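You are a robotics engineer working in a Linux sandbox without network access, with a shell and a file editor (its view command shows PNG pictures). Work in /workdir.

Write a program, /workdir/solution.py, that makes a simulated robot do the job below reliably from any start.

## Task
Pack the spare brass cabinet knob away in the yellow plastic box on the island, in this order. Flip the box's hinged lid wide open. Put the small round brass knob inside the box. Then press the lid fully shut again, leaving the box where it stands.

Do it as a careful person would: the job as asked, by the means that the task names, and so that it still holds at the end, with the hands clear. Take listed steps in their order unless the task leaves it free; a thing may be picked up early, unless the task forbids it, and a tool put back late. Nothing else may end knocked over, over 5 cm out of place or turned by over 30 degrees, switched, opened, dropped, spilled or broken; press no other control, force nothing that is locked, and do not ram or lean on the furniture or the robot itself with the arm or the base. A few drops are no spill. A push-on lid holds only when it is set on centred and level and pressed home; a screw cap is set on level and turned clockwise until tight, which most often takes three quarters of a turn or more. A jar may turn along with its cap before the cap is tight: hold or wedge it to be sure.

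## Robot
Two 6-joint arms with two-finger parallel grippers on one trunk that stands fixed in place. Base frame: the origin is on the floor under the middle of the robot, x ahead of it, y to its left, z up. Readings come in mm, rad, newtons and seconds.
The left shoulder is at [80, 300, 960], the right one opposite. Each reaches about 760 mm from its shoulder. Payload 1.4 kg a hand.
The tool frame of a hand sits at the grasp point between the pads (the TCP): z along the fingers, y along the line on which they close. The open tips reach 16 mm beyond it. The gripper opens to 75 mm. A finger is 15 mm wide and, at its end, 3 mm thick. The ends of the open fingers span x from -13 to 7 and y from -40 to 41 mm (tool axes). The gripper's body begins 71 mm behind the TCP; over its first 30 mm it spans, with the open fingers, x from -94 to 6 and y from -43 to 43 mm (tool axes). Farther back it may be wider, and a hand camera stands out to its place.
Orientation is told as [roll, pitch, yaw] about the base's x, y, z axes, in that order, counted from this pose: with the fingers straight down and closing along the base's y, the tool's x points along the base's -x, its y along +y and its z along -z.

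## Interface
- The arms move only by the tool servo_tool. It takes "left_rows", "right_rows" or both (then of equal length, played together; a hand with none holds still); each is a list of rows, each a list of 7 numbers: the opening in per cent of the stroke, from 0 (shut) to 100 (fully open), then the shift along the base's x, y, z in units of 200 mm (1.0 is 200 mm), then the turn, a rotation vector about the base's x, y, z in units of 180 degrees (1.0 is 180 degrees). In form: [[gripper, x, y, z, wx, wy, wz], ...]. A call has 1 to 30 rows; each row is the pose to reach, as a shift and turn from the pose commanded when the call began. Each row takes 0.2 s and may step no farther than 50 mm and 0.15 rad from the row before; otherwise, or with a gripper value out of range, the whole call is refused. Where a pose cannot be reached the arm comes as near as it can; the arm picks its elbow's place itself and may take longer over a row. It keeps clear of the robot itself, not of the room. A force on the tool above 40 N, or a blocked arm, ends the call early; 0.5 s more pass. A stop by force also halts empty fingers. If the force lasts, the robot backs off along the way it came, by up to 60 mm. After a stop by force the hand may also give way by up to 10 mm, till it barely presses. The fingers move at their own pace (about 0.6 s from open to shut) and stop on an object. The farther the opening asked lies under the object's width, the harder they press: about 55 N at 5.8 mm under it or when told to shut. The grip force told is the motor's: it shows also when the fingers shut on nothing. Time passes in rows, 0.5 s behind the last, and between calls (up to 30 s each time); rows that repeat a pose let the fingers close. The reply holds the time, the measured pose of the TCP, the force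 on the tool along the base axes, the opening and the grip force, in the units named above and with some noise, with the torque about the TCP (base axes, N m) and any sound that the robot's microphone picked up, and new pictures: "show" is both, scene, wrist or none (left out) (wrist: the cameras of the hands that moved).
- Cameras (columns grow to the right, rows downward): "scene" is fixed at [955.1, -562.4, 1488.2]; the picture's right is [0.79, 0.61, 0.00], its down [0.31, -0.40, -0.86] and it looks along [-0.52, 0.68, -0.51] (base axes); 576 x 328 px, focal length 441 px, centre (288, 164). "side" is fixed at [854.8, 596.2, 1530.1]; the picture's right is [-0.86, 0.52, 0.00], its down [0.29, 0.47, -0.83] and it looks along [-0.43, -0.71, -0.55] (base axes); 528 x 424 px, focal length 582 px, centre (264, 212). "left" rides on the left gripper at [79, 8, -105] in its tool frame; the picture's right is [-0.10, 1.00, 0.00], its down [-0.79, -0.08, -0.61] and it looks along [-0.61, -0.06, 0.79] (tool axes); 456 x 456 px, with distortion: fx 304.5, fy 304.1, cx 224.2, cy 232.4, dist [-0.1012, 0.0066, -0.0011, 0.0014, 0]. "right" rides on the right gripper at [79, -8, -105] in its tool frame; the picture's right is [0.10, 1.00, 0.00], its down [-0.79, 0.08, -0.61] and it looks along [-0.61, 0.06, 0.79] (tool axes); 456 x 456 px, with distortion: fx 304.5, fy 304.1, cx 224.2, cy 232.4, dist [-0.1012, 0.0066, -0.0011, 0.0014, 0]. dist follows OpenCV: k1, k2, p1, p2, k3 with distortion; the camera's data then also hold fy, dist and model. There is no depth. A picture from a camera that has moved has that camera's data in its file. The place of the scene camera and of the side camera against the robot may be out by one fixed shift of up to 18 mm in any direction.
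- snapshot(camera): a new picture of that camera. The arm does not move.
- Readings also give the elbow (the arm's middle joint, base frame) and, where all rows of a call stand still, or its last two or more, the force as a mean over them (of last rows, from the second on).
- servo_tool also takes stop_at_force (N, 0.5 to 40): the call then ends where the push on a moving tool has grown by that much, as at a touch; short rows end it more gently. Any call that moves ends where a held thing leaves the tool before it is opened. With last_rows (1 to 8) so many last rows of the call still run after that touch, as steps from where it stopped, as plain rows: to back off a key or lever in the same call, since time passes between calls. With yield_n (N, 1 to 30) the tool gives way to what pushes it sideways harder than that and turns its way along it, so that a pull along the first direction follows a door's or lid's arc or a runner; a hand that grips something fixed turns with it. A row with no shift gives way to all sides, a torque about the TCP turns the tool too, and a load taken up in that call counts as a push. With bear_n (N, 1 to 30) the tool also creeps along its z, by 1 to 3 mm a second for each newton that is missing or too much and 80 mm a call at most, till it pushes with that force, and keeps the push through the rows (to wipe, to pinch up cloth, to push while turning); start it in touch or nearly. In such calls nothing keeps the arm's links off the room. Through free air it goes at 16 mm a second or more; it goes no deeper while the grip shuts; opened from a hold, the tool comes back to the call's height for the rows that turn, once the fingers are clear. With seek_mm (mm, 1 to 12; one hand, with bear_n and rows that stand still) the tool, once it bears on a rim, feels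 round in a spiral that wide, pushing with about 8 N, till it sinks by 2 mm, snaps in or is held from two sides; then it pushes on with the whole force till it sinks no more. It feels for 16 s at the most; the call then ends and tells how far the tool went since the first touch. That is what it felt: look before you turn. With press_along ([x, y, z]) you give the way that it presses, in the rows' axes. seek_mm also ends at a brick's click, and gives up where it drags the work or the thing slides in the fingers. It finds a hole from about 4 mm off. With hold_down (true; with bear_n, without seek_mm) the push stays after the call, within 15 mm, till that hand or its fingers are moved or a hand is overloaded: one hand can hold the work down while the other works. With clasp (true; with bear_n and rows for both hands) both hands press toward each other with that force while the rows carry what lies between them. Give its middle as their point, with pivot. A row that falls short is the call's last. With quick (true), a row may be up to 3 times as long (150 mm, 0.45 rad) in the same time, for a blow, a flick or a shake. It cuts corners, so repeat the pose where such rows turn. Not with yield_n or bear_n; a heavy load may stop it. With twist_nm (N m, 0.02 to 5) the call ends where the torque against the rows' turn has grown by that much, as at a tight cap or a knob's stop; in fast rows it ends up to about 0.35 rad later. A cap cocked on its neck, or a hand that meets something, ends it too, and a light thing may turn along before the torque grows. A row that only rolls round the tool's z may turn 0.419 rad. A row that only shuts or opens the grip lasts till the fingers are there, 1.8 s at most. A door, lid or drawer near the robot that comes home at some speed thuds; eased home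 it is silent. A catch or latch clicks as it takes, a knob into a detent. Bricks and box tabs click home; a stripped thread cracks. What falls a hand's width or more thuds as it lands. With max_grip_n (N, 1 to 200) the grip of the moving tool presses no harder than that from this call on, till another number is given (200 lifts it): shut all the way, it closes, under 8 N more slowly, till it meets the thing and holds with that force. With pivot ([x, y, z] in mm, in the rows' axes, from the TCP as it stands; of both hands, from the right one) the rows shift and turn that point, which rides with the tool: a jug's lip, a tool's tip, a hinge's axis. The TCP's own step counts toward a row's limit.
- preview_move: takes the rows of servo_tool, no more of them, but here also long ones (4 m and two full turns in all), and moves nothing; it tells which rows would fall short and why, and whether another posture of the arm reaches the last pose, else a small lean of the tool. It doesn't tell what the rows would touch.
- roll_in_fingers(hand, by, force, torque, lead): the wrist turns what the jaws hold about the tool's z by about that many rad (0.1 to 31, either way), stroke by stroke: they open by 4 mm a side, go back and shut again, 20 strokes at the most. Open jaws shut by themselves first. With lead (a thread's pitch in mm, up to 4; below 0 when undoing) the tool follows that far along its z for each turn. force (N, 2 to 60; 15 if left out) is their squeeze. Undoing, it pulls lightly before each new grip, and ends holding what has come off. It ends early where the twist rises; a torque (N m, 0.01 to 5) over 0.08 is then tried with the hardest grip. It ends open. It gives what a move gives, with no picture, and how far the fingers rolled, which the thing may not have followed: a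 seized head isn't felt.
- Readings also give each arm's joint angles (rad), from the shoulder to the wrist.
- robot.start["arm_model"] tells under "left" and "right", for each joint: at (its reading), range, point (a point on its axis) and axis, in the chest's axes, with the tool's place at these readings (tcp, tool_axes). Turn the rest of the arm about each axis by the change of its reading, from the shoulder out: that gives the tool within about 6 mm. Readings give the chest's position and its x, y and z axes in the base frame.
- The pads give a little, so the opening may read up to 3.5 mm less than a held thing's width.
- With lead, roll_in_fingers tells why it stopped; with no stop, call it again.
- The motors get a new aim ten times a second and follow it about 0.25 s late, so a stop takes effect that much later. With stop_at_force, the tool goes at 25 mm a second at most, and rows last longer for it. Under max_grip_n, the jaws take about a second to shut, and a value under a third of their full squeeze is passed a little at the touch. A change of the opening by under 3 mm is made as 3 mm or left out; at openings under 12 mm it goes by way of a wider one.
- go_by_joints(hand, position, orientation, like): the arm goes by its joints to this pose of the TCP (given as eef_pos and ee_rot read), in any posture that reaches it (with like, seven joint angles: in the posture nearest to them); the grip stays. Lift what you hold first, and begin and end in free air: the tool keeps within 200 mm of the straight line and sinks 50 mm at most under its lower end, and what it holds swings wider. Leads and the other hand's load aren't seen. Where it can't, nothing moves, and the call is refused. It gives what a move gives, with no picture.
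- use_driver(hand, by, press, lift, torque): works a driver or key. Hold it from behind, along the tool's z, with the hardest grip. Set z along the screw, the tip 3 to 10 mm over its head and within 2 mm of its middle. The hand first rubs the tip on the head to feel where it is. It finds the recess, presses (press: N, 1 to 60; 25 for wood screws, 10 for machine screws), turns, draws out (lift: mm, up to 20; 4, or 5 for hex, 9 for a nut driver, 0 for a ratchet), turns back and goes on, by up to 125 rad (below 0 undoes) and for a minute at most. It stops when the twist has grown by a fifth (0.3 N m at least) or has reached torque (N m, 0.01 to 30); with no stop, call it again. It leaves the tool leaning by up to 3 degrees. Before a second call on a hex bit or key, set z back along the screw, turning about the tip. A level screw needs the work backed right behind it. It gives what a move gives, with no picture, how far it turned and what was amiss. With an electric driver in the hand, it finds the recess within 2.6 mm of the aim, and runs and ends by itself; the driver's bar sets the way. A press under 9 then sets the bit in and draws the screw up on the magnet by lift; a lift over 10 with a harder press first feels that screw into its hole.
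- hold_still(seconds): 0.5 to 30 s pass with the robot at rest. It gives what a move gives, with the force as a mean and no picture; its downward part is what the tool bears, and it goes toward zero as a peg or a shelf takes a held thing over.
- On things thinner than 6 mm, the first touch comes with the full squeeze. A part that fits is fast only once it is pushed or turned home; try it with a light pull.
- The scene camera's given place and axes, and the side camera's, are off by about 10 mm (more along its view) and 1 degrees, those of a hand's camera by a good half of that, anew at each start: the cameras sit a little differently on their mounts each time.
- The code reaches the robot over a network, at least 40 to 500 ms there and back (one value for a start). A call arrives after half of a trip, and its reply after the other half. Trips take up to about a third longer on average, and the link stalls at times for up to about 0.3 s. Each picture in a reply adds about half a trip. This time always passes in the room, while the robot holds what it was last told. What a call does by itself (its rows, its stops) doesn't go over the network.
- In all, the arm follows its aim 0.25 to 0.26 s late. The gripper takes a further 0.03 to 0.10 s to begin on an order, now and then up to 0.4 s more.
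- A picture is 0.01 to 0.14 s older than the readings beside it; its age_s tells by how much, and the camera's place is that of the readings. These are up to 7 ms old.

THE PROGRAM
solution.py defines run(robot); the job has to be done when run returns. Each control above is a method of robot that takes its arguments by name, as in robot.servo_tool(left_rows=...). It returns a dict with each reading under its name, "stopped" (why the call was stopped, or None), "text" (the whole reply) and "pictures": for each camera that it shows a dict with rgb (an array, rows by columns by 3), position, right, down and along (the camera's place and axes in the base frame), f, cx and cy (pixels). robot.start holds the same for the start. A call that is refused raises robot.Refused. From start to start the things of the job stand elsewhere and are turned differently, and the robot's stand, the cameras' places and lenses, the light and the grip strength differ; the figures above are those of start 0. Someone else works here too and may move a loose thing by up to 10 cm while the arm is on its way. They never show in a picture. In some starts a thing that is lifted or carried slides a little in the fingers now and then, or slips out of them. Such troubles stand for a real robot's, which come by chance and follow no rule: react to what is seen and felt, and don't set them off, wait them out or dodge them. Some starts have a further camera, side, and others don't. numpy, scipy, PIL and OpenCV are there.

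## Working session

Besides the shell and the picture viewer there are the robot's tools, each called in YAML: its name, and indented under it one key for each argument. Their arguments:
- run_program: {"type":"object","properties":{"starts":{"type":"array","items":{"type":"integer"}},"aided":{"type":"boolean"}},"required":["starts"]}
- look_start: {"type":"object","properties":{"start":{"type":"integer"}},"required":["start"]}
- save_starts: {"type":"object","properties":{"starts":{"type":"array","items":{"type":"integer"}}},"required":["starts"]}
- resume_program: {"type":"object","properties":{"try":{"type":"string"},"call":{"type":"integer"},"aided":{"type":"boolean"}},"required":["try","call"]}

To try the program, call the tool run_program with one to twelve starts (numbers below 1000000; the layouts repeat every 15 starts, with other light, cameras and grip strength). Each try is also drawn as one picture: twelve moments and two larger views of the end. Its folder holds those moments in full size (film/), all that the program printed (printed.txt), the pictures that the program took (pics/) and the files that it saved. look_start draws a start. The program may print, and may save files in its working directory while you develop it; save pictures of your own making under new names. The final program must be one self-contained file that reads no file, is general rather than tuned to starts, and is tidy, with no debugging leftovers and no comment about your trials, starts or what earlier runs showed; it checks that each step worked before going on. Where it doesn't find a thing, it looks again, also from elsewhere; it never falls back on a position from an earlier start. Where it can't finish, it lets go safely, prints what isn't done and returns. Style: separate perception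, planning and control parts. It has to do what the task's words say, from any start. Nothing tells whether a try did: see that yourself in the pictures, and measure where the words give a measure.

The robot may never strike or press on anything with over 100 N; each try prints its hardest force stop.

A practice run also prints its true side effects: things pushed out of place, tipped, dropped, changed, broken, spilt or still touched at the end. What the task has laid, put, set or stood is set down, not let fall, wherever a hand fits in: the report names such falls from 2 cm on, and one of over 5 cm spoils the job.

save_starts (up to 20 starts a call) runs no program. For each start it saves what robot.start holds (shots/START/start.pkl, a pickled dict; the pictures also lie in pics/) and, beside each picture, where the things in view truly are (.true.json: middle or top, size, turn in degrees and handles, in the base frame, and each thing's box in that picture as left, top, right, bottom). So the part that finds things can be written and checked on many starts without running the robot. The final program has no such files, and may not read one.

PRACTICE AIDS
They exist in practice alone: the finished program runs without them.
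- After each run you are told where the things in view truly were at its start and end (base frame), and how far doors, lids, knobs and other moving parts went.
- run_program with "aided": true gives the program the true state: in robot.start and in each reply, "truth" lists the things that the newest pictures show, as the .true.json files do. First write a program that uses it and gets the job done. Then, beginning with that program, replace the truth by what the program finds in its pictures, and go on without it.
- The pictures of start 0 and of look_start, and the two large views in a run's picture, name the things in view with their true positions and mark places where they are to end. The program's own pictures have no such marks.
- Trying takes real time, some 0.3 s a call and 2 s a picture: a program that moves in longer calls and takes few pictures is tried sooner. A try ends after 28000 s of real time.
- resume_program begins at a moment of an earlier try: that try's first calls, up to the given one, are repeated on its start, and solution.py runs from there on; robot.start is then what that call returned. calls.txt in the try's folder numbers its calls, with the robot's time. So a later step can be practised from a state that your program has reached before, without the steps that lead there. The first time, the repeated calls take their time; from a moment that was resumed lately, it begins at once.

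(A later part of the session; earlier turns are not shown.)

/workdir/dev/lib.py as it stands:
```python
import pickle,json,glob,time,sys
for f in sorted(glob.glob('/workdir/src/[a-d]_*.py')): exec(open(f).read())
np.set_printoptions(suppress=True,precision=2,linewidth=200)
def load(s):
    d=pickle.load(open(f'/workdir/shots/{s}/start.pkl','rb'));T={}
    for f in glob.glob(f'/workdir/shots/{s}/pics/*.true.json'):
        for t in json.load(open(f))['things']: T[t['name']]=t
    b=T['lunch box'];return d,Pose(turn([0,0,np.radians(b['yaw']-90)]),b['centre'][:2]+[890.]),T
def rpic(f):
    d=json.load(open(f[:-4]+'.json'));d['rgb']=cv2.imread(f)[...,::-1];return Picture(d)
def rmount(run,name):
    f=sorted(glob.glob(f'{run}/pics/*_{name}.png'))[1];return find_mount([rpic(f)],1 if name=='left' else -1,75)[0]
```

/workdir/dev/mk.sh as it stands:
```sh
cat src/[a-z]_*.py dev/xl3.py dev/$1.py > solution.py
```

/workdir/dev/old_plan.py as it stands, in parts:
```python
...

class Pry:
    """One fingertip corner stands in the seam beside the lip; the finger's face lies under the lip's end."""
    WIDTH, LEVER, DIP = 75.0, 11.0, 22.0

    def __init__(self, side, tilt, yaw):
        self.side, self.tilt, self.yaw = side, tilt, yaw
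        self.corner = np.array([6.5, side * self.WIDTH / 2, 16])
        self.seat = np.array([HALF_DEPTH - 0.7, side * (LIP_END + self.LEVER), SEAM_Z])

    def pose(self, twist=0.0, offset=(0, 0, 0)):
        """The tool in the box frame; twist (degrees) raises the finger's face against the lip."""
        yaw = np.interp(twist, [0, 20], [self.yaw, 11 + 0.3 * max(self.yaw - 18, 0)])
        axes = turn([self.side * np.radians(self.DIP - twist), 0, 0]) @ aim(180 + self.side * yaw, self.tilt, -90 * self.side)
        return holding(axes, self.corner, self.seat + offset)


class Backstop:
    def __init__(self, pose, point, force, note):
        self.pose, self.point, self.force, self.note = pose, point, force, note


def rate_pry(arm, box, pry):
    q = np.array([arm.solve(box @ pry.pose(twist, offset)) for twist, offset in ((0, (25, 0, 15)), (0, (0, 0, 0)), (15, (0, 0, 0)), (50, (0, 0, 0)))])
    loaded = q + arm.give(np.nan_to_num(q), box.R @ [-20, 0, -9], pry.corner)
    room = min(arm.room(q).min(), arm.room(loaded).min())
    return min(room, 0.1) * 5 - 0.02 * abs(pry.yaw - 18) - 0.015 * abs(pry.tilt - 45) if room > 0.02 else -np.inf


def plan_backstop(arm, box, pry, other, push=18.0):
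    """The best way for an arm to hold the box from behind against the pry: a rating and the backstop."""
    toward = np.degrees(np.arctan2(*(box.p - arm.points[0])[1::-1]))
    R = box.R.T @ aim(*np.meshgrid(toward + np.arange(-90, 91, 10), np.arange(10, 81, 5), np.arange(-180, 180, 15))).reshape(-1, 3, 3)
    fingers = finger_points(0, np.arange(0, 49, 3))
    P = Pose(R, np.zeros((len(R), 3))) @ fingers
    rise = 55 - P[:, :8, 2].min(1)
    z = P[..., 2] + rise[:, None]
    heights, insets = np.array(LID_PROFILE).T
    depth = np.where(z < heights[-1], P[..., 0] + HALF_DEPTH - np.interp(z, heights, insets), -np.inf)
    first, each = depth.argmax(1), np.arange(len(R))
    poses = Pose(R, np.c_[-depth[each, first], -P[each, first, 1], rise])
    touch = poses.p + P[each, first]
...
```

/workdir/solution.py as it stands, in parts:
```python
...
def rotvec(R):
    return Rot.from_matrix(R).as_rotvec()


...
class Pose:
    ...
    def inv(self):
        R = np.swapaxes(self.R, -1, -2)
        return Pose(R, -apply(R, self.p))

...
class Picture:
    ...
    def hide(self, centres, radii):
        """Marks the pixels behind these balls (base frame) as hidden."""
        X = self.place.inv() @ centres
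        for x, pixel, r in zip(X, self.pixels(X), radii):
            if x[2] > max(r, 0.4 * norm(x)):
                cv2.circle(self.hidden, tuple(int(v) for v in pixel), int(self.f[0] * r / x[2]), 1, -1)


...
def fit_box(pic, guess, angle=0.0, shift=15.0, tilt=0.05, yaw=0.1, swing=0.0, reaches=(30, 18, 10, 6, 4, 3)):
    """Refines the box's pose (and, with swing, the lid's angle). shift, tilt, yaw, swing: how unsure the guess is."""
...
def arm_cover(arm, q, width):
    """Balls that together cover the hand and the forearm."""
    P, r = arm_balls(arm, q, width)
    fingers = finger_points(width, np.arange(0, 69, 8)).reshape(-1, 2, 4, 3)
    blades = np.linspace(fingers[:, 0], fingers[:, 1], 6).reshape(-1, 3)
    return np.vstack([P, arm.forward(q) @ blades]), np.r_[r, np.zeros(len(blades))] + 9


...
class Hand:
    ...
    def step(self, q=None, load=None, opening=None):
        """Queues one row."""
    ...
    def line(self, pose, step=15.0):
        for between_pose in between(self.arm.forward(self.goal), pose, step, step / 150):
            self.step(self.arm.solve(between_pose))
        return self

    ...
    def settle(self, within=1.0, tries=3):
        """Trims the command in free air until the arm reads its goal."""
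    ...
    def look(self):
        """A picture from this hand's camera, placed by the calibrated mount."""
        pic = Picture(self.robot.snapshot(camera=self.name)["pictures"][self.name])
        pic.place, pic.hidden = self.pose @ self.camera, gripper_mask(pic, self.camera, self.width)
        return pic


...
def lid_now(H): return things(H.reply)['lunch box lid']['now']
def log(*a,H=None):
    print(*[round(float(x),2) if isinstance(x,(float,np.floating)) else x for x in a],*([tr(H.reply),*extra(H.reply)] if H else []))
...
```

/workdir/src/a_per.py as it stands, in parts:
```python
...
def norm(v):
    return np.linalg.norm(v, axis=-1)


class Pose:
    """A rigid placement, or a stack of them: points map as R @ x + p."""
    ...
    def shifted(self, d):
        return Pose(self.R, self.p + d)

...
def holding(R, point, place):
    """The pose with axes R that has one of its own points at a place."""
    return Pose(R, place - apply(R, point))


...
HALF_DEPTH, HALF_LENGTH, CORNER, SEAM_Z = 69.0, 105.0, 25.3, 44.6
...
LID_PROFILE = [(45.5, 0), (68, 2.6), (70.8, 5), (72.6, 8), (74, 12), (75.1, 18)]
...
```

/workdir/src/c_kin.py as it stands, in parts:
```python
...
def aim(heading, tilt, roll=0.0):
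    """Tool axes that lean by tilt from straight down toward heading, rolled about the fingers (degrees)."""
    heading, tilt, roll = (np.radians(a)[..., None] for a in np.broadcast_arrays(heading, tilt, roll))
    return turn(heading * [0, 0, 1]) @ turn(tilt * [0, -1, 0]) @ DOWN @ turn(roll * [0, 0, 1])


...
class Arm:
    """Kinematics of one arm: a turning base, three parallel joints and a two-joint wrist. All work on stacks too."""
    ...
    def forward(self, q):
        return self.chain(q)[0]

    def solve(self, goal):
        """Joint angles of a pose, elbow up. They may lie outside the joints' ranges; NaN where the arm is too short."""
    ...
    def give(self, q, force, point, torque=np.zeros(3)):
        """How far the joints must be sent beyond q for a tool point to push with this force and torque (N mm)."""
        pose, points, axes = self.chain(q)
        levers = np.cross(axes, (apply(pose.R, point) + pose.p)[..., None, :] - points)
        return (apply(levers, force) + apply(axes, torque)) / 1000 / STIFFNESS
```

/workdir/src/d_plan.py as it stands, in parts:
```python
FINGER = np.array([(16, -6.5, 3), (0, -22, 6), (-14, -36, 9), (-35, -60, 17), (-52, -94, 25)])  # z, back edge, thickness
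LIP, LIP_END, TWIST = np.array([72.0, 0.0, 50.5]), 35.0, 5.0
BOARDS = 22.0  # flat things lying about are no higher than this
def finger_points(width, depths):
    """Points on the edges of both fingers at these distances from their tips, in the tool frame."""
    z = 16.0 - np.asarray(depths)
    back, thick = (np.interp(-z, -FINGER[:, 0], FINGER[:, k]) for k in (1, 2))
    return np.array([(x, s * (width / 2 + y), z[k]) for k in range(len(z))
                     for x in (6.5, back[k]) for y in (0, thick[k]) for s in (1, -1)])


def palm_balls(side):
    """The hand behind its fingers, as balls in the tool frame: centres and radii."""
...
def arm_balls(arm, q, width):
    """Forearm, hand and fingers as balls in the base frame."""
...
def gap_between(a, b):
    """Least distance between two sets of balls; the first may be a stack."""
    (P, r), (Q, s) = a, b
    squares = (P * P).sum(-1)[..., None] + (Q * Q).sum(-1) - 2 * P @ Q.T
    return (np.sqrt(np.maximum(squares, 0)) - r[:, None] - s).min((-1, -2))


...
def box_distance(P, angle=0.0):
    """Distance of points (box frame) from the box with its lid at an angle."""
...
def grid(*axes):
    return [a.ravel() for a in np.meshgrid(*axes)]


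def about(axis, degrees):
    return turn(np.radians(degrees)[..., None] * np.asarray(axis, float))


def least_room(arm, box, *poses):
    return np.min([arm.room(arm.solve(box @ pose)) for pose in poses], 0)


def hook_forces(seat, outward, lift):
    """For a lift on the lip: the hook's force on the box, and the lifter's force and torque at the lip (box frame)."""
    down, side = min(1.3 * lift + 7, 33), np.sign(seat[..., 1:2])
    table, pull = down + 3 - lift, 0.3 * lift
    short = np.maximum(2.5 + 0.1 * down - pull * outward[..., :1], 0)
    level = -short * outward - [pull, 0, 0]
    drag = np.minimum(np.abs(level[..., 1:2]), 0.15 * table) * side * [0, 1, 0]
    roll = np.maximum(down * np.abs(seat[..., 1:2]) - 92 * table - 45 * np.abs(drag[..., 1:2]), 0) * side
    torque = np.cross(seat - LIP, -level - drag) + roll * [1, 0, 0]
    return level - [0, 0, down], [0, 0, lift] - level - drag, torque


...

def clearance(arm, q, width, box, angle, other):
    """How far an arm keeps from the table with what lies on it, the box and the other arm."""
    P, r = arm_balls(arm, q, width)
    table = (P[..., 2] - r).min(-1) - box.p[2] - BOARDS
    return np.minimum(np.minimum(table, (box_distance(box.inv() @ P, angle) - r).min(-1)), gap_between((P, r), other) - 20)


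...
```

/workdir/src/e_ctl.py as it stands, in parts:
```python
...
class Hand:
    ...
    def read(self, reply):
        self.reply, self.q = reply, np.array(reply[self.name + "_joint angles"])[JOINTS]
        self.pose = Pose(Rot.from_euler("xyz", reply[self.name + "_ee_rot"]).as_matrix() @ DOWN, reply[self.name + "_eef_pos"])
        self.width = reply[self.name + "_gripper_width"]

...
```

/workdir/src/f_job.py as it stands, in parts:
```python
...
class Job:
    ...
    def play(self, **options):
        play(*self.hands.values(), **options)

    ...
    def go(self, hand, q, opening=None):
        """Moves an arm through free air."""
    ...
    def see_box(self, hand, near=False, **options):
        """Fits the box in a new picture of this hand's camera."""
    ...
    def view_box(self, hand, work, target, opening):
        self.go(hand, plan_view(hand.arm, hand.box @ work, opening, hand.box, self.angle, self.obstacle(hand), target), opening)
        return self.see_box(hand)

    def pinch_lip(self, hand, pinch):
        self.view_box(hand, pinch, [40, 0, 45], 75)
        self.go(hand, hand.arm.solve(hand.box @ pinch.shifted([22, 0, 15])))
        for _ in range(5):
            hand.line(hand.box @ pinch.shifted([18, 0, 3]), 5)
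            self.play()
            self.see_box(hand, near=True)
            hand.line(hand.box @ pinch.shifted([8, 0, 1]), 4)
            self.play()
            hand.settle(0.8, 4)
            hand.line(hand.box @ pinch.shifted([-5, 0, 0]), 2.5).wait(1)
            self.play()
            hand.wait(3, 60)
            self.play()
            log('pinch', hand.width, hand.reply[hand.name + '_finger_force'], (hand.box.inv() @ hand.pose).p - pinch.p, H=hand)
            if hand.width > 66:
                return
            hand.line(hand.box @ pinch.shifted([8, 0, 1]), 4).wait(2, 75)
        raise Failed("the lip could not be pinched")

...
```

```bash
cd /workdir; for r in 028_start10 028_start4 027_start5; do echo == $r; cut -c1-210 runs/$r/printed.txt | head -48; done
```

```text
== 028_start10
right 1 45 18 room 0.41 lead 81 gap 21 slope 6 y 24.0 skew 0.09 z [ 0.2  0.9 -0.4] x [ 1.  -0.2 -0. ]
bview left sup 0.97 138 sd [0.6 1.5 1.6] moved [ 1.1  2.5 -4.1] [-0.7 -0.7  0.7] ang 0.0
view right sup 0.91 179 sd [0.3 0.2 0.4] moved [-1.5  7.5 -3.6] [ 1.4 -1.2 -0.2] ang 0.0
near right sup 0.71 149 sd [0.3 0.2 0.3] moved [-1.4  0.7 -0.9] [-0.4 -0.1 -0.2] ang 0.0
touch A [68.9 42.5 46.3] back [-67.6  23.4  48.8] F [-0.8  0.5 -1.3] M 0.2 Fb [-0.4  0.9 -0.1] 3 9  box 520,82,912 -65 t0 lid -0.0
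N5 A [67.9 41.2 45.4] back [-65.   25.2  52.4] F [-5.6  0.1 -2.2] M 0.5 Fb [ 4.1  0.1 -1.1] 16 21  box 520,82,912 -65 t0 lid -0.0
tw 6.5 A [68.  41.  44.8] back [-65.   25.2  52.3] F [-5.6 -0.3 -2.7] M 1.9 Fb [ 4.1  0.1 -1.1] 17 21  box 520,82,912 -65 t0 lid -0.0
tw 13.0 A [67.3 41.  43.2] back [-65.   25.3  52.3] F [-4.9 -0.4 -2.5] M 1.8 Fb [ 4.1  0.1 -1.1] 18 21  box 520,82,912 -65 t0 lid 0.1
tw 19.5 A [67.6 40.9 42.5] back [-65.   25.3  52.4] F [-4.9 -0.6 -2.1] M 1.6 Fb [ 4.1  0.1 -1.1] 19 21  box 520,82,912 -65 t0 lid 0.2
tw 26.0 A [67.8 40.9 39.4] back [-64.8  25.3  52.3] F [-3.7 -0.4 -0.4] M 1.1 Fb [ 4.2  0.2 -1.1] 22 21  box 519,82,912 -65 t0 lid -0.0
tw 32.5 A [67.6 41.3 38.4] back [-64.8  25.4  52.3] F [-2.6 -0.2  0.7] M 0.6 Fb [ 4.2  0.2 -1. ] 24 21  box 519,82,912 -65 t0 lid -0.0
tw 39.0 A [67.9 42.8 36.6] back [-63.4  25.2  52.1] F [-1.5  0.1  1.9] M 1.2 Fb [ 3.9  0.1 -0.8] 26 20  box 518,81,912 -64 t0 lid -0.0
tw 45.5 A [68.6 44.  34.8] back [-62.7  25.6  51.5] F [-0.5  0.3  2.8] M 0.5 Fb [ 3.6  0.2 -0.7] 27 19  box 518,79,912 -63 t0 lid -0.0
unload A [71.3 43.9 35.7] back [-65.7  25.1  54.9] F [2.4 0.5 2.8] M -0.6 Fb [-0.3  0.4  0.1] 12 2  box 517,78,912 -62 t0 lid -0.0
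out A [92.5 41.9 61.1] back [-81.6  24.7  61.5] F [ 0.7 -0.   0.7] M -0.3 Fb [ 0.4 -1.2 -0.1] 4 5  box 517,78,912 -62 t0 lid -0.0
near right sup 0.69 139 sd [0.3 0.2 0.3] moved [ 4.9 -0.1 -0.4] [-0.1  0.   3.3] ang 0.0
touch A [68.9 42.8 46.6] back [-68.7  23.4  48.4] F [-0.7  0.5 -1.3] M 0.1 Fb [-0.7  1.8  0.2] 3 9  box 517,78,912 -62 t0 lid -0.0
N8 A [66.4 40.5 45.2] back [-61.7  26.2  49.7] F [-7.8 -0.3 -2.7] M 0.3 Fb [ 6.4  0.  -1.6] 25 31  box 517,80,912 -62 t0 lid -0.0
tw 6.5 A [66.3 40.6 43.9] back [-61.4  26.   49.7] F [-7.  -0.6 -2.2] M 1.5 Fb [ 6.3  0.1 -1.5] 27 31  box 517,80,912 -62 t0 lid 0.0
tw 13.0 A [66.3 40.4 43.4] back [-61.4  26.   49.7] F [-6.8 -0.7 -2.7] M 1.7 Fb [ 6.3  0.1 -1.6] 28 31  box 517,80,912 -62 t0 lid 0.1
tw 19.5 A [66.5 40.3 42.8] back [-61.4  26.   49.8] F [-7.1 -0.9 -2.7] M 1.5 Fb [ 6.3  0.1 -1.6] 29 31  box 517,80,912 -62 t0 lid 0.3
tw 26.0 A [66.6 40.1 42.3] back [-61.4  26.   49.8] F [-7.1 -0.8 -2. ] M 1.4 Fb [ 6.3  0.1 -1.6] 31 31  box 517,80,912 -62 t0 lid 0.6
tw 32.5 A [66.6 40.3 41.9] back [-61.4  26.   49.8] F [-6.  -0.7 -0.9] M 0.9 Fb [ 6.3  0.1 -1.6] 32 31  box 517,80,912 -62 t0 lid 0.9
tw 39.0 A [65.3 40.8 43.2] back [-61.4  25.8  49.6] F [-5.  -0.3 -0.3] M 0.9 Fb [ 6.3  0.2 -1.5] 30 31  box 516,80,912 -62 t0 lid 2.6
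unload A [67.9 41.1 41.9] back [-65.3  24.9  52.6] F [2.5 0.5 2.3] M -0.2 Fb [-0.3  0.   0.3] 6 5  box 515,80,912 -61 t0 lid 2.6
out A [93.  42.4 60.3] back [-80.7  24.9  58.8] F [ 0.8 -0.1  0.9] M -1.2 Fb [ 0.8 -1.9 -0.6] 3 7  box 515,80,912 -61 t0 lid 2.6
POPPED 8
ajar right sup 0.70 122 sd [0.5 0.3 0.6] moved [ 0.8 -2.3 -0.5] [0.4 0.2 0.8] ang 2.6
in  box 523,85,912 -61 t0 lid 6.2
30 room 0.69  box 526,87,912 -61 t0 lid 24.7
15 room 0.69  box 526,87,912 -61 t0 lid 9.8
50 room 0.65  box 528,89,912 -61 t0 lid 43.8
35 room 0.68  box 531,90,912 -60 t0 lid 26.9
65 room 0.63  box 532,90,912 -60 t0 lid 57.0
55 room 0.64  box 536,91,912 -60 t0 lid 44.1
75 room 0.61  box 536,91,912 -60 t0 lid 65.2
65 room 0.63  box 536,91,912 -60 t0 lid 51.2
85 room 0.59  box 535,90,912 -60 t0 lid 74.1
95 room 0.57  box 535,90,912 -60 t0 lid 97.1
 box 535,90,912 -60 t0 lid 105.0
== 028_start4
left 1 45 18 room 0.49 lead 22 gap 52 slope 6 y 36.0 skew 0.00 z [ 0.9 -0.1 -0.4] x [ 0.1  1.  -0. ]
bview right sup 0.73 151 sd [0.3 0.2 0.3] moved [ -1.2   0.4 -10. ] [ 2.2  1.1 -0.8] ang 0.0
view left sup 0.93 173 sd [0.3 0.2 0.3] moved [-0.8  6.5 -7.3] [ 2.7 -1.1 -0.2] ang 0.0
near left sup 0.80 167 sd [0.2 0.2 0.2] moved [ 1.7 -1.6  3.5] [-0.3 -0.9 -0.1] ang 0.0
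touch A [67.6 40.1 45.3] back [-66.7  37.3  59.7] F [0.  0.5 0.5] M 0.0 Fb [ 1.1 -0.4 -0.3] 6 5  box 440,-31,912 170 t0 lid -0.0
N5 A [62.7 41.5 46.2] back [-66.3  36.7  55.5] F [-3.8  0.5 -0.6] M 0.4 Fb [ 4.  -0.4 -1. ] 15 5  box 440,-34,912 170 t0 lid 0.0
tw 6.5 A [62.4 42.3 43.5] back [-66.1  36.8  55.6] F [-3.3  0.3 -1.5] M -0.0 Fb [ 4.  -0.4 -1. ] 13 5  box 440,-34,912 170 t0 lid -0.0
tw 13.0 A [62.4 42.2 42.7] back [-66.1  36.8  55.6] F [-3.4  0.7 -2.1] M -0.1 Fb [ 4.  -0.4 -1. ] 14 5  box 440,-33,912 170 t0 lid 0.0
tw 19.5 A [62.9 43.3 42.1] back [-66.1  36.8  55.6] F [-3.9 -0.2 -2.1] M 0.7 Fb [ 4.  -0.4 -1. ] 14 5  box 439,-33,912 170 t0 lid 0.1
tw 26.0 A [62.5 46.9 39.1] back [-66.1  36.8  55.6] F [-3.3 -0.3 -0.3] M 0.8 Fb [ 4.  -0.4 -1. ] 14 5  box 438,-32,912 171 t0 lid -0.0
tw 32.5 A [62.6 48.9 37.5] back [-66.   36.8  55.6] F [-2.9 -0.1 -0.2] M -0.2 Fb [ 4.  -0.4 -1. ] 15 5  box 437,-31,912 172 t0 lid -0.0
unload A [66.8 46.6 37.2] back [-66.   36.1  55.9] F [ 1.  -0.1  1.8] M 0.4 Fb [-0.4  0.5  0. ] 9 2  box 437,-31,912 172 t0 lid -0.0
out A [93.8 44.2 60.7] back [-81.2  35.   62.5] F [0.3 0.3 0.9] M -1.3 Fb [-2.1  0.4  0.6] 4 6  box 437,-31,912 172 t0 lid -0.0
near left sup 0.82 176 sd [0.2 0.2 0.2] moved [0.4 2.1 0.2] [ 0.  -0.1  2.6] ang 0.0
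touch A [68.4 40.7 47.6] back [-66.7  35.7  61.3] F [-1.2  0.4 -0.7] M 0.3 Fb [ 1.7 -0.6 -0.2] 4 3  box 437,-32,912 172 t0 lid -0.0
N8 A [62.5 40.6 45.4] back [-65.5  34.2  59.1] F [-7.1  0.4 -2.4] M 0.6 Fb [ 6.8  0.5 -1.8] 22 11  box 438,-33,912 171 t0 lid -0.0
tw 6.5 A [62.8 40.6 44.6] back [-65.5  34.3  59. ] F [-6.3  0.8 -3.2] M 0.6 Fb [ 6.8  0.5 -1.8] 22 11  box 438,-33,912 171 t0 lid -0.0
tw 13.0 A [62.4 41.8 42.6] back [-65.3  34.6  58.9] F [-6.6  0.4 -3.1] M 1.1 Fb [ 6.9  0.4 -1.7] 22 11  box 438,-32,912 172 t0 lid 0.0
tw 19.5 A [63.1 43.1 41.5] back [-65.1  34.7  58.9] F [-6.5  0.3 -3.6] M 0.6 Fb [ 6.9  0.4 -1.7] 23 11  box 437,-32,912 172 t0 lid 0.1
tw 26.0 A [63.2 46.5 38.4] back [-64.8  35.1  58.5] F [-6.   0.1 -1.6] M 0.7 Fb [ 6.3  0.4 -1.6] 24 10  box 436,-31,912 173 t0 lid -0.0
tw 32.5 A [63.1 48.3 37.5] back [-64.8  35.2  58.4] F [-6.5 -0.1 -2. ] M 0.6 Fb [ 6.3  0.4 -1.6] 24 10  box 435,-30,912 174 t0 lid 0.0
unload A [68.4 45.8 38. ] back [-65.3  32.3  59.2] F [ 0.2 -0.3  0.7] M 0.5 Fb [-0.5  0.5 -0. ] 8 1  box 435,-29,912 174 t0 lid 0.0
out A [93.9 43.6 60.4] back [-80.5  31.1  63.6] F [ 0.2 -0.1  1. ] M -0.3 Fb [-2.3  0.7  0.7] 3 8  box 435,-29,912 174 t0 lid -0.0
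near left sup 0.79 166 sd [0.2 0.2 0.2] moved [ 1.7  1.5 -0.3] [-0.2  0.2  2.3] ang 0.0
touch A [69.4 39.  48.1] back [-66.1  33.8  63.9] F [-1.7  0.3 -1.2] M -0.2 Fb [ 1.3 -0.2 -0.5] 5 3  box 435,-29,912 174 t0 lid -0.0
N12 A [61.8 41.9 43.3] back [-64.6  34.2  58. ] F [-10.7  -0.2  -3. ] M 0.7 Fb [ 9.7  0.2 -2.6] 31 14  box 436,-30,912 174 t0 lid -0.0
tw 6.5 A [61.7 42.  43.3] back [-64.6  34.2  58. ] F [-10.2   0.1  -4.1] M 0.8 Fb [ 9.7  0.2 -2.6] 31 14  box 436,-30,912 174 t0 lid -0.0
tw 13.0 A [62.  41.9 43. ] back [-64.7  33.8  57.4] F [-10.1   0.4  -4.5] M 0.8 Fb [ 9.4  0.4 -2.6] 32 14  box 436,-30,912 174 t0 lid 0.0
tw 19.5 A [62.  41.7 42.6] back [-64.7  33.8  57.4] F [-10.2   0.5  -5.3] M 2.0 Fb [ 9.4  0.4 -2.6] 33 14  box 436,-30,912 174 t0 lid 0.2
tw 26.0 A [62.4 42.9 41.8] back [-64.7  33.8  57.3] F [-10.5   0.2  -4.8] M 1.2 Fb [ 9.4  0.4 -2.6] 34 14  box 435,-29,912 174 t0 lid 0.5
tw 32.5 A [61.8 48.6 36.8] back [-64.6  33.8  57.2] F [-9.3 -0.  -3.2] M 0.8 Fb [ 8.9  0.4 -2.3] 34 14  box 433,-27,912 177 t0 lid -0.0
tw 39.0 A [61.1 52.8 35.3] back [-64.4  33.3  57.3] F [-9.7 -0.7 -2.9] M 1.5 Fb [ 8.8  0.5 -2.4] 33 14  box 430,-26,912 179 t0 lid -0.0
unload A [67.6 48.  35.7] back [-65.9  33.7  57. ] F [ 1.2 -0.2  1.8] M 1.0 Fb [ 0.1 -0.   0.8] 10 4  box 431,-26,912 178 t0 lid -0.0
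out A [94.7 42.4 59.8] back [-81.8  33.2  62.9] F [0.3 0.2 1.3] M -1.2 Fb [-1.5  0.1  0.8] 2 6  box 431,-26,912 178 t0 lid -0.0
near left sup 0.79 173 sd [0.2 0.2 0.2] moved [ 2.7  3.7 -0.5] [0.1 0.  4.4] ang 0.0
touch A [68.9 39.4 48.5] back [-66.7  35.4  60.1] F [-1.6  0.2 -1.4] M -0.3 Fb [ 2.  -0.5 -0.7] 5 3  box 431,-27,912 179 t0 lid -0.0
N17 A [60.8 39.8 46.3] back [-65.5  32.6  51.9] F [-15.1   0.4  -5. ] M 1.0 Fb [13.4  1.1 -3. ] 40 23  box 434,-28,912 177 t0 lid -0.0
tw 6.5 A [61.2 39.7 45.3] back [-65.5  32.5  51.9] F [-15.1   0.9  -6.5] M 1.1 Fb [13.4  1.1 -3. ] 42 23  box 434,-28,912 177 t0 lid -0.0
tw 13.0 A [61.3 40.  44.1] back [-65.5  32.5  52. ] F [-15.2   1.   -6.9] M 0.9 Fb [13.4  1.1 -3. ] 43 23  box 434,-28,912 177 t0 lid -0.0
Traceback (most recent call last):
  File "solution.py", line 759, in run
    play(H,B,show='wrist' if k==3 else 'none');p=show(f'tw {6.5*k}')
    ~~~~^^^^^^^^^^^^^^^^^^^^^^^^^^^^^^^^^^^^^^
  File "solution.py", line 696, in play
== 027_start5
right -1 45 9 room 0.69 lead 90 gap 51 slope 6 y -60.0 skew 0.13 z [ 0.3  0.8 -0.5] x [ 1.  -0.2  0.2]
bview left sup 0.93 141 sd [0.3 0.7 0.6] moved [2.2 1.9 1.5] [ 1.9  1.4 -2.1] ang 0.0
view right sup 0.72 159 sd [0.3 0.3 0.4] moved [  0.7  -0.2 -11.7] [-2.  -2.3 -1.7] ang 0.0
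near right sup 0.63 122 sd [0.5 0.3 0.5] moved [ 1.2 10.5  1.5] [-1.  -0.   0.6] ang 0.0
close right sup 0.59 120 sd [0.4 0.3 0.4] moved [1.  1.3 1.9] [-0.9 -0.2 -0.1] ang 0.0
touch A [ 69.9 -50.3  47. ] dip 22.3 back [-65.7 -61.3  55.1] F [-0.8 -0.5 -0.7] M [-0.   0.4  0.6] Fb [ 0.3  0.8 -0.4] 4 5  box 536,8,911 -32 t0 lid -0.0
N4 A [ 67.1 -50.6  45.6] dip 22.6 back [-63.3 -61.5  54.1] F [-4.  -0.5 -1.5] M [-0.1 -1.6  1.4] Fb [ 3.1  0.3 -0.8] 9 18  box 536,8,912 -32 t0 lid -0.0
N8 A [ 65.9 -50.5  45.9] dip 22.7 back [-62.  -60.9  54.7] F [-7.3 -0.6 -3.3] M [-1.  -3.1  2. ] Fb [ 6.3  0.3 -1.9] 17 37  box 536,9,912 -31 t0 lid -0.0
N12 A [ 65.4 -50.7  45.9] dip 22.7 back [-60.9 -61.8  53.3] F [-10.8  -1.1  -5. ] M [-1.6 -4.6  2.7] Fb [ 9.8  0.8 -2.9] 25 56  box 536,9,912 -31 t0 lid -0.0
N16 A [ 64.4 -51.   46.2] dip 22.5 back [-60.  -61.8  52.6] F [-14.5  -1.4  -5.8] M [-1.2 -4.8  2.7] Fb [12.9  0.7 -3.6] 33 74  box 536,12,912 -30 t0 lid -0.0
N17 A [ 64.2 -51.1  46.1] dip 22.5 back [-59.9 -62.1  52.1] F [-15.5  -1.5  -6.8] M [-1.2 -5.6  3. ] Fb [13.8  0.7 -3.8] 35 78  box 536,12,912 -30 t0 lid -0.0
tw 3.5 A [ 63.7 -50.5  45.6] dip 19.2 back [-60.3 -63.9  48.9] F [-15.8  -1.3  -7.4] M [-1.3 -6.3  2.7] Fb [14.1  1.4 -3.5] 34 78  box 536,14,912 -28 t0 lid -0.0
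tw 7.0 A [ 63.5 -50.6  45.3] dip 15.8 back [-60.4 -63.9  48.9] F [-15.6  -1.3  -7.4] M [-0.9 -5.9  2.7] Fb [14.1  1.5 -3.5] 35 78  box 536,14,912 -28 t0 lid -0.0
tw 10.5 A [ 63.6 -50.9  44.5] dip 12.1 back [-60.4 -63.9  48.9] F [-15.1  -1.3  -6.7] M [-1.5 -6.1  2.2] Fb [14.1  1.5 -3.5] 37 78  box 536,14,912 -28 t0 lid 0.0
tw 14.0 A [ 63.7 -50.9  44. ] dip 9.0 back [-60.4 -63.9  48.9] F [-15.3  -1.2  -7.3] M [-2.3 -6.7  2.2] Fb [14.1  1.5 -3.5] 40 78  box 536,14,912 -28 t0 lid 0.1
tw 17.5 A [ 63.8 -51.1  43.6] dip 5.7 back [-60.5 -64.   48.9] F [-15.2  -1.1  -7.2] M [-2.3 -5.7  1.7] Fb [14.1  1.5 -3.5] 42 78  box 536,14,912 -28 t0 lid 0.1
tw 21.0 A [ 64.3 -51.2  43.1] dip 2.5 back [-60.5 -64.   48.8] F [-15.5  -1.   -7.2] M [-2.6 -5.7  1.6] Fb [14.1  1.5 -3.5] 45 78  box 536,14,912 -28 t0 lid 0.2
tw 24.5 A [ 64.2 -51.   42.6] dip -0.9 back [-60.5 -63.9  48.8] F [-15.7  -0.9  -7.1] M [-2.5 -5.8  0.8] Fb [14.1  1.5 -3.5] 47 78  box 536,14,912 -28 t0 lid 0.4
tw 28.0 A [ 64.5 -50.9  42.2] dip -4.4 back [-60.5 -63.9  48.8] F [-15.5  -1.   -6.8] M [-2.1 -6.6  1.3] Fb [14.1  1.5 -3.5] 50 78  box 536,14,912 -28 t0 lid 0.5
tw 31.5 A [ 64.4 -50.6  41.7] dip -8.1 back [-60.6 -63.9  48.8] F [-14.8  -1.2  -6.3] M [-1.5 -5.7  0.4] Fb [14.1  1.4 -3.4] 52 78  box 536,14,912 -28 t0 lid 0.7
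tw 35.0 A [ 64.4 -50.8  40.7] dip -11.8 back [-60.6 -63.9  48.7] F [-14.1  -1.4  -5.4] M [-1.5 -6.6  0.2] Fb [14.1  1.5 -3.3] 54 78  box 536,14,912 -28 t0 lid 0.9
tw 38.5 A [ 64.5 -50.6  40.5] dip -15.2 back [-60.6 -63.9  48.6] F [-14.3  -1.4  -5.3] M [-0.3 -6.3 -1. ] Fb [14.1  1.5 -3.3] 57 78  box 536,14,912 -28 t0 lid 1.2
tw 42.0 A [ 63.3 -51.4  41.8] dip -19.0 back [-60.5 -64.4  47.8] F [-13.3  -1.9  -4.2] M [-0.2 -6.5 -0.1] Fb [14.1  1.6 -3.2] 57 78  box 535,15,912 -28 t0 lid 2.7
unload A [ 68.  -48.4  41.7] dip -20.3 back [-67.2 -59.5  53.5] F [ 1.9 -0.8  2. ] M [0.6 0.6 0.1] Fb [ 0.  -1.6  0.6] 6 6  box 535,15,912 -28 t0 lid 2.6
end A [ 93.7 -49.   49.5] dip -20.0 back [-85.5 -59.8  63.4] F [ 2.1 -0.4  2. ] M [ 0.2  0.1 -0.8] Fb [-0.1 -1.  -0. ] 4 4  box 535,15,912 -28 t0 lid 2.6
```

```bash
cd /workdir; cat > dev/s10.py <<'EOF'
exec(open('/workdir/dev/lib.py').read())
def pose(kind,side,tilt,yaw,dip,off=(0,0,0)):
    roll=180 if kind==2 else -90*side
    corner=[6.5,-side*12,16] if kind==2 else [6.5,side*37.5,16]
    R=about([side,0,0],dip+0*tilt)@aim(180+side*yaw,tilt,roll)
    return holding(R,corner,np.array([68.3,side*47,44.6])+off)
def best(arms,box):
    out=[]
    for kind,yaws,d0,d1 in ((2,[2,5],14,-8),(3,[7,10,13],22,-20)):
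        for n,a in arms.items():
            for side in (1,-1):
                tilt,yaw=grid([35.,40,45,50,55,60],yaws)
                qs=[a.solve(box@pose(kind,side,tilt,yaw,d,o)) for d,o in ((d0,(20,0,8)),(d0,(0,0,0)),(0,(0,0,0)),(d1,(0,0,0)))]
                room=np.min([a.room(q) for q in qs],0)
                ok=room>0.03
                if ok.any():
                    k=np.where(ok,np.minimum(room,0.1)*5-0.02*abs(tilt-45)-0.03*abs(yaw-yaws[1]),-9).argmax()
                    out.append(f'{kind}{n[0]}{side:+d} t{tilt[k]:.0f} y{yaw[k]} r{room[k]:.2f}')
    return out
for s in range(15):
    d,box,T=load(s);arms={n:Arm(d,n) for n in ('left','right')}
    print(s,best(arms,box))
R=pose(2,1,np.array(45.),2,0);print(R.R,R@np.array([[6.5,12,16],[6.5,-12,16]]))
R=pose(3,1,np.array(45.),10,0);print(R.R,R@np.array([[6.5,37.5,16],[-6.5,37.5,16],[6.5,-37.5,16]]))
EOF
python3 dev/s10.py
```

```text
0 ['3l+1 t45 y10 r0.80']
1 ['2l+1 t45 y5 r0.26', '3l-1 t45 y10 r0.56', '3r+1 t45 y10 r0.61']
2 ['2l+1 t45 y5 r0.26', '3l+1 t55 y13 r0.14']
3 []
4 ['2l+1 t45 y5 r0.26', '2l-1 t60 y2 r0.07', '3l+1 t50 y10 r0.10']
5 ['3r-1 t45 y10 r0.68']
6 ['2l-1 t45 y5 r0.22', '3l+1 t45 y10 r0.47']
7 ['3l+1 t45 y10 r0.52']
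8 []
9 ['2l-1 t50 y5 r0.10', '3r+1 t45 y10 r0.13', '3r-1 t45 y10 r0.21']
10 ['2l+1 t45 y5 r0.22', '2l-1 t45 y2 r0.06', '3l-1 t45 y10 r0.32', '3r+1 t45 y10 r0.44']
11 ['2l+1 t55 y5 r0.09']
12 []
13 ['2r+1 t60 y5 r0.13', '3l+1 t45 y10 r0.26', '3l-1 t45 y10 r0.08']
14 ['2l-1 t45 y5 r0.11', '3r+1 t45 y7 r0.04', '3r-1 t45 y10 r0.32']
[[-0.71 -0.03 -0.71]
 [-0.02  1.   -0.02]
 [ 0.71  0.   -0.71]] [[67.46 70.99 44.6 ]
 [68.3  47.   44.6 ]]
[[-0.17  0.7  -0.7 ]
 [ 0.98  0.12 -0.12]
 [-0.   -0.71 -0.71]] [[68.3  47.   44.6 ]
 [70.56 34.2  44.6 ]
 [16.07 37.79 97.63]]
```

```bash
cd /workdir; cp src/d_plan.py dev/pinch_plan.py; cp src/f_job.py dev/pinch_job.py
python3 - <<'EOF'
s=open('src/d_plan.py').read()
a=s.index('def hook_forces');b=s.index('def clearance')
new='''class Pry:
    """A corner of the lower fingertip stands on the base's rim beside the lip; a twist raises its face under the lip."""
    LEVER, LAST_DIP = 12.5, -26.0

    def __init__(self, side, tilt, yaw, spare):
        self.side, self.tilt, self.yaw = side, tilt, yaw
        self.corner = np.array([6.5, side * OPEN / 2, 16])
        self.seat = np.array([HALF_DEPTH - 0.7, side * (LIP_END + self.LEVER), SEAM_Z + 0.4])
        slope = 1 / np.tan(np.radians(tilt))
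        drop = slope * (LIP_OUT - self.seat[0]) + self.seat[2] - LIP_UNDER
        self.first_dip = spare + np.degrees(np.arctan(drop / (self.LEVER - 2) - slope * np.tan(np.radians(yaw))))

    def pose(self, dip=None, offset=(0, 0, 0)):
        """The tool in the box frame, its fingertip sloping down toward the lip by dip degrees."""
        axes = about([self.side, 0, 0], self.first_dip if dip is None else dip) @ aim(180 + self.side * self.yaw, self.tilt, -90 * self.side)
        return holding(axes, self.corner, self.seat + offset)


class Backstop:
    def __init__(self, pose, point, force, note):
        self.pose, self.point, self.force, self.note = pose, point, force, note


def plan_pry(arm, box, side):
    """The best pry of an arm at one end of the lip, and its rating."""
    tilt, yaw, spare = grid([42.0, 46, 50, 54, 58, 62], np.arange(8, 23, 2.0), [0, 3, 6])
    pry = Pry(side, tilt, yaw, spare)
    room = least_room(arm, box, pry.pose(offset=[18, 0, 8]), *(pry.pose(dip + 0 * tilt) for dip in (pry.first_dip, 0, pry.LAST_DIP)))
    rating = 8 * np.minimum(room, 0.08) - 0.04 * np.abs(yaw - 10) - 0.015 * np.abs(tilt - 47) + 0.02 * spare
    best = np.where(room > 0.015, rating, -np.inf).argmax()
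    return (rating[best], Pry(side, tilt[best], yaw[best], spare[best])) if room[best] > 0.015 else (-np.inf, None)


def plan_backstop(arm, box, pry, other, push=18.0):
    """The best way for an arm to hold the box from behind against the pry: a rating and the backstop."""
    toward = np.degrees(np.arctan2(*(box.p - arm.points[0])[1::-1]))
    R = box.R.T @ aim(*grid(toward + np.arange(-90, 91, 15), np.arange(10, 81, 7), np.arange(-180, 180, 20)))
    fingers = finger_points(0, np.arange(0, 49, 3))
    P = Pose(R, np.zeros((len(R), 3))) @ fingers
    rise = 55 - P[:, :8, 2].min(1)
    z = P[..., 2] + rise[:, None]
    heights, insets = np.array(LID_PROFILE).T
    depth = np.where(z < heights[-1], P[..., 0] + HALF_DEPTH - np.interp(z, heights, insets), -np.inf)
    first, each = depth.argmax(1), np.arange(len(R))
    poses = Pose(R, np.c_[-depth[each, first], -P[each, first, 1], rise])
    touch = poses.p + P[each, first]
    edge = P[each, np.minimum(first + 8, len(fingers) - 1)] - P[each, first]
    slope = np.where(first < 8, np.radians(6.5), np.arctan2(edge[:, 0], edge[:, 2]).clip(0.11))
    palm, radii = palm_balls(arm.side)
    body = poses @ palm
    fit = ((first < 96) & (slope < 1.05) & (z.min(1) > 45) & ((body[..., 2] - radii).min(1) > BOARDS + 15)
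           & ((box_distance(body * [1, 0, 1]) - radii).min(1) > 10))
    index, skew = grid(np.where(fit)[0], [-0.2, -0.1, 0, 0.1, 0.2])
    y = pry.seat[1] - pry.side * pry.LEVER / 3 - skew * (pry.seat[0] - touch[index, 0])
    poses, slope, point = poses[index].shifted(y[:, None] * [0, 1, 0]), slope[index], fingers[first[index]]
    down = np.tan(slope + np.clip(0.6 - slope, -0.15, 0.3))
    force = np.c_[np.ones(len(y)), skew, -down] * (0.93 / (1 + 0.15 * down))[:, None]
    q = arm.solve(box @ poses)
    room = np.minimum(arm.room(q), arm.room(arm.solve(box @ poses.shifted([-18, 0, 8]))))
    keep = np.where((room > 0.05) & (np.abs(y) < 72))[0]
    if not len(keep):
        return -np.inf, None
    sent = q[keep] + arm.give(q[keep], push * force[keep] @ box.R.T, point[keep])
    lead = norm(arm.forward(sent).p - (box @ poses[keep]).p)
    room = np.minimum(room[keep], arm.room(sent) + 0.03)
    rating = (5 * np.minimum(room, 0.15) + 10 * np.minimum(room - 0.04, 0) - 0.004 * lead - 0.03 * np.maximum(lead - 80, 0)
              - 1.5 * np.abs(skew[keep]) - 0.6 * np.abs(slope[keep] - 0.6))
    top = np.argsort(-rating)[:400]
    gap = np.minimum(*(gap_between(arm_balls(arm, mine[top], 0), theirs) for mine, theirs in zip((q[keep], sent), other)))
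    rating = rating[top] - 0.03 * np.maximum(45 - gap, 0)
    best = rating.argmax()
    k = keep[top[best]]
    note = f'room {room[top[best]]:.2f} lead {lead[top[best]]:.0f} gap {gap[best]:.0f} slope {np.degrees(slope[k]):.0f} y {y[k]:.0f} skew {skew[k]:.2f} z {poses.R[k][:, 2]} x {poses.R[k][:, 0]}'
    return rating[best], Backstop(poses[k], point[k], force[k], note)


def plan_unlatching(arms, box):
    """Ways to unlatch the lid, best first: the name of the prying arm, its pry and the other arm's backstop."""
    ways = []
    for name, other in (("left", "right"), ("right", "left")):
        for side in (1, -1):
            arm = arms[name]
            rating, pry = plan_pry(arm, box, side)
            if pry:
                q = arm.solve(box @ pry.pose(-5))
                balls = [arm_balls(arm, a, OPEN) for a in (q, q + arm.give(q, box.R @ [-18, 0, -6], pry.corner))]
                more, backstop = plan_backstop(arms[other], box, pry, balls)
                if backstop:
                    ways.append((rating + more, name, pry, backstop))
    return sorted(ways, key=lambda way: -way[0])


'''
s=s[:a]+new+s[b:]
s=s.replace('LIP, LIP_END, TWIST = np.array([72.0, 0.0, 50.5]), 35.0, 5.0','LIP_END, LIP_OUT, LIP_UNDER = 35.0, 74.3, 46.5\nOPEN = 75.0')
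open('src/d_plan.py','w').write(s)
EOF
cat > dev/s9.py <<'EOF'
exec(open('/workdir/dev/lib.py').read())
np.set_printoptions(precision=1)
for s in range(15):
    d,box,T=load(s);arms={n:Arm(d,n) for n in ('left','right')};t=time.time()
    W=plan_unlatching(arms,box)
    for r,n,p,b in W[:2]: print(s,'%.2f'%r,n,p.side,'t',p.tilt,'yaw',p.yaw,'dip %.0f'%p.first_dip,b.note)
    if not W: print(s,'none')
print(time.time()-t)
EOF
python3 dev/s9.py
```

```text
0 0.32 left 1 t 46.0 yaw 10.0 dip 19 room 0.40 lead 92 gap 47 slope 6 y 57 skew -0.10 z [ 0.7 -0.7 -0.3] x [ 0.7  0.7 -0.2]
1 -0.18 right 1 t 46.0 yaw 10.0 dip 19 room 0.33 lead 95 gap 37 slope 6 y 16 skew 0.20 z [-0.   0.7 -0.7] x [ 1.  -0.1 -0.1]
2 0.99 left 1 t 50.0 yaw 10.0 dip 17 room 0.40 lead 46 gap 48 slope 6 y 43 skew 0.00 z [ 0.8  0.1 -0.5] x [-0.1  1.   0.1]
3 0.69 left 1 t 50.0 yaw 18.0 dip 10 room 0.84 lead 36 gap 51 slope 6 y 43 skew 0.00 z [ 0.9 -0.1 -0.5] x [ 0.   1.  -0.1]
4 1.12 left 1 t 46.0 yaw 10.0 dip 19 room 0.56 lead 22 gap 63 slope 6 y 43 skew 0.00 z [ 0.9  0.  -0.5] x [-0.1  1.  -0.1]
5 0.91 right -1 t 46.0 yaw 10.0 dip 19 room 0.35 lead 74 gap 50 slope 6 y -43 skew 0.00 z [ 0.7  0.7 -0.3] x [ 0.7 -0.7 -0.2]
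6 0.97 left 1 t 46.0 yaw 10.0 dip 19 room 0.27 lead 58 gap 51 slope 6 y 43 skew 0.00 z [ 0.9 -0.1 -0.3] x [ 0.1  1.  -0.2]
7 -1.51 left 1 t 46.0 yaw 10.0 dip 19 room 0.46 lead 143 gap 42 slope 20 y 70 skew -0.20 z [ 0.4 -0.8 -0.4] x [-0.7 -0.  -0.7]
8 0.81 right -1 t 50.0 yaw 16.0 dip 8 room 0.73 lead 16 gap 59 slope 6 y -43 skew 0.00 z [ 0.9  0.  -0.4] x [-0.2 -0.9 -0.5]
9 0.85 right -1 t 46.0 yaw 10.0 dip 19 room 0.54 lead 81 gap 47 slope 6 y -43 skew 0.00 z [ 0.3  0.8 -0.5] x [ 0.9 -0.3  0.1]
9 -0.52 right 1 t 46.0 yaw 10.0 dip 19 room 0.67 lead 112 gap 45 slope 6 y 16 skew 0.20 z [ 0.1  0.9 -0.5] x [ 1.  -0.2 -0.1]
10 0.43 right -1 t 62.0 yaw 10.0 dip 4 room 0.55 lead 81 gap 42 slope 6 y -43 skew 0.00 z [ 0.1  0.9 -0.5] x [ 1.  -0.2 -0.1]
10 0.13 right 1 t 46.0 yaw 10.0 dip 19 room 0.56 lead 93 gap 45 slope 6 y 16 skew 0.20 z [ 0.1  0.9 -0.5] x [ 1.  -0.2 -0.1]
11 0.75 left 1 t 62.0 yaw 10.0 dip 4 room 0.36 lead 30 gap 53 slope 6 y 43 skew 0.00 z [ 0.7  0.1 -0.7] x [0.7 0.1 0.7]
12 0.73 right -1 t 54.0 yaw 16.0 dip 10 room 0.64 lead 36 gap 48 slope 6 y -43 skew 0.00 z [ 0.9 -0.  -0.5] x [-0.1 -1.  -0.1]
13 -3.11 left 1 t 46.0 yaw 10.0 dip 19 room 0.43 lead 162 gap 7 slope 40 y 70 skew -0.20 z [-0.5 -0.5 -0.7] x [ 0.9 -0.3 -0.4]
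14 0.86 right -1 t 46.0 yaw 10.0 dip 19 room 0.12 lead 53 gap 45 slope 6 y -43 skew 0.00 z [ 0.5  0.7 -0.5] x [ 0.8 -0.6  0.1]
14 0.80 right 1 t 50.0 yaw 10.0 dip 11 room 0.22 lead 63 gap 51 slope 6 y 43 skew 0.00 z [ 0.6  0.7 -0.3] x [ 0.7 -0.7 -0.2]
0.19786429405212402
```

```bash
cd /workdir; python3 - <<'EOF'
s=open('src/f_job.py').read()
a=s.index('    def pinch_lip')
s=s[:a]+'''    def squeeze(self, front, back, backstop, push, rows):
        """Loads the pry and the backstop against each other; each is steered back by what it has strayed sideways."""
        for hand, force in ((front, [-1, -backstop.force[1] / backstop.force[0], -0.35]), (back, backstop.force)):
            strayed = (hand.box.inv() @ hand.pose @ hand.point)[1] - hand.station
            hand.push(hand.box.R @ (push * np.array(force) - [0, 0.3 * strayed, 0]), rows)

    def pry_once(self, front, back, pry, backstop, push):
        def show(tag):
            log(tag, front.box.inv() @ front.pose @ front.point * [1, pry.side, 1], back.box.inv() @ back.pose @ back.point, lead(front), lead(back), H=front)

        front.point, back.point = pry.corner, backstop.point
        back.line(back.box @ backstop.pose.shifted([-5, 0, 0]), 5)
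        self.play()
        back.settle()
        self.see_box(front, near=True)
        front.line(front.box @ pry.pose(offset=[7, 0, 2.5]), 4)
        self.play()
        front.settle(0.6, 4)
        back.line(back.box @ backstop.pose, 2)
        front.line(front.box @ pry.pose(offset=[0, 0, 2]), 2)
        for hand in (front, back):
            hand.station = (hand.box.inv() @ hand.arm.forward(hand.goal) @ hand.point)[1]
        for load in np.linspace(0, push, int(push / 5) + 2)[1:]:
            self.squeeze(front, back, backstop, load, 3)
            self.play()
            if load < 6: show('touch')
        show(f'N{push}')
        pic = front.look()
        P, r = arm_cover(back.arm, back.q, back.width)
        pic.hide(front.box @ back.box.inv() @ P, r)
        fit = fit_box(pic, front.box, 0, tilt=0.02, yaw=0.05)
        if fit:
            T = fit.pose.inv() @ front.pose
            log('  seen', fit.support, T @ front.point * [1, pry.side, 1], np.degrees(rotvec(T.R @ pry.pose().R.T)))
        dips = np.linspace(pry.first_dip, pry.LAST_DIP, int((pry.first_dip - pry.LAST_DIP) / 8) + 1)
        for a, b in zip(dips, dips[1:]):
            self.squeeze(front, back, backstop, push, 1)
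            for dip in np.linspace(a, b, 5)[1:]:
                front.step(front.arm.solve(front.box @ pry.pose(dip)))
            self.play()
            show(f'dip {b:.0f}')
            if (front.box.inv() @ front.pose @ front.point)[2] < 34:
                break
        front.look()

    def let_go(self, front, back):
        for hand in (front, back):
            hand.push(np.zeros(3), 6)
        self.play()
        front.line(front.pose.shifted(front.box.R @ [20, 0, 2]), 4)
        back.line(back.pose.shifted(back.box.R @ [-15, 0, 6]), 4)
        self.play()
        log('out', H=front)

    def unlatch(self):
        _, name, pry, backstop = plan_unlatching(self.arms, self.hands["left"].box)[0]
        log(name, pry.side, pry.tilt, pry.yaw, backstop.note)
        front = self.hands[name]
        back = self.other(front)
        self.view_box(back, backstop.pose, [-20, 0, 45], 30)
        self.go(back, back.arm.solve(back.box @ backstop.pose.shifted([-18, 0, 8])), 0)
        self.view_box(front, pry.pose(), [40, 0, 45], OPEN)
        for push in (13, 18, 23):
            before = front.box
            self.go(front, front.arm.solve(front.box @ pry.pose(offset=[18, 0, 8])))
            try:
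                self.pry_once(front, back, pry, backstop, push)
            except Stopped as e:
                log('STOP', str(e)[:70], H=front)
            self.let_go(front, back)
            if lid_now(front) > 2:
                log('POPPED', push)
                break
            self.see_box(front)
            back.box = back.box @ before.inv() @ front.box
'''
open('src/f_job.py','w').write(s)
EOF
sh dev/mk.sh e31; python3 -c "import ast;ast.parse(open('solution.py').read())"
```

```text
(no output)
```

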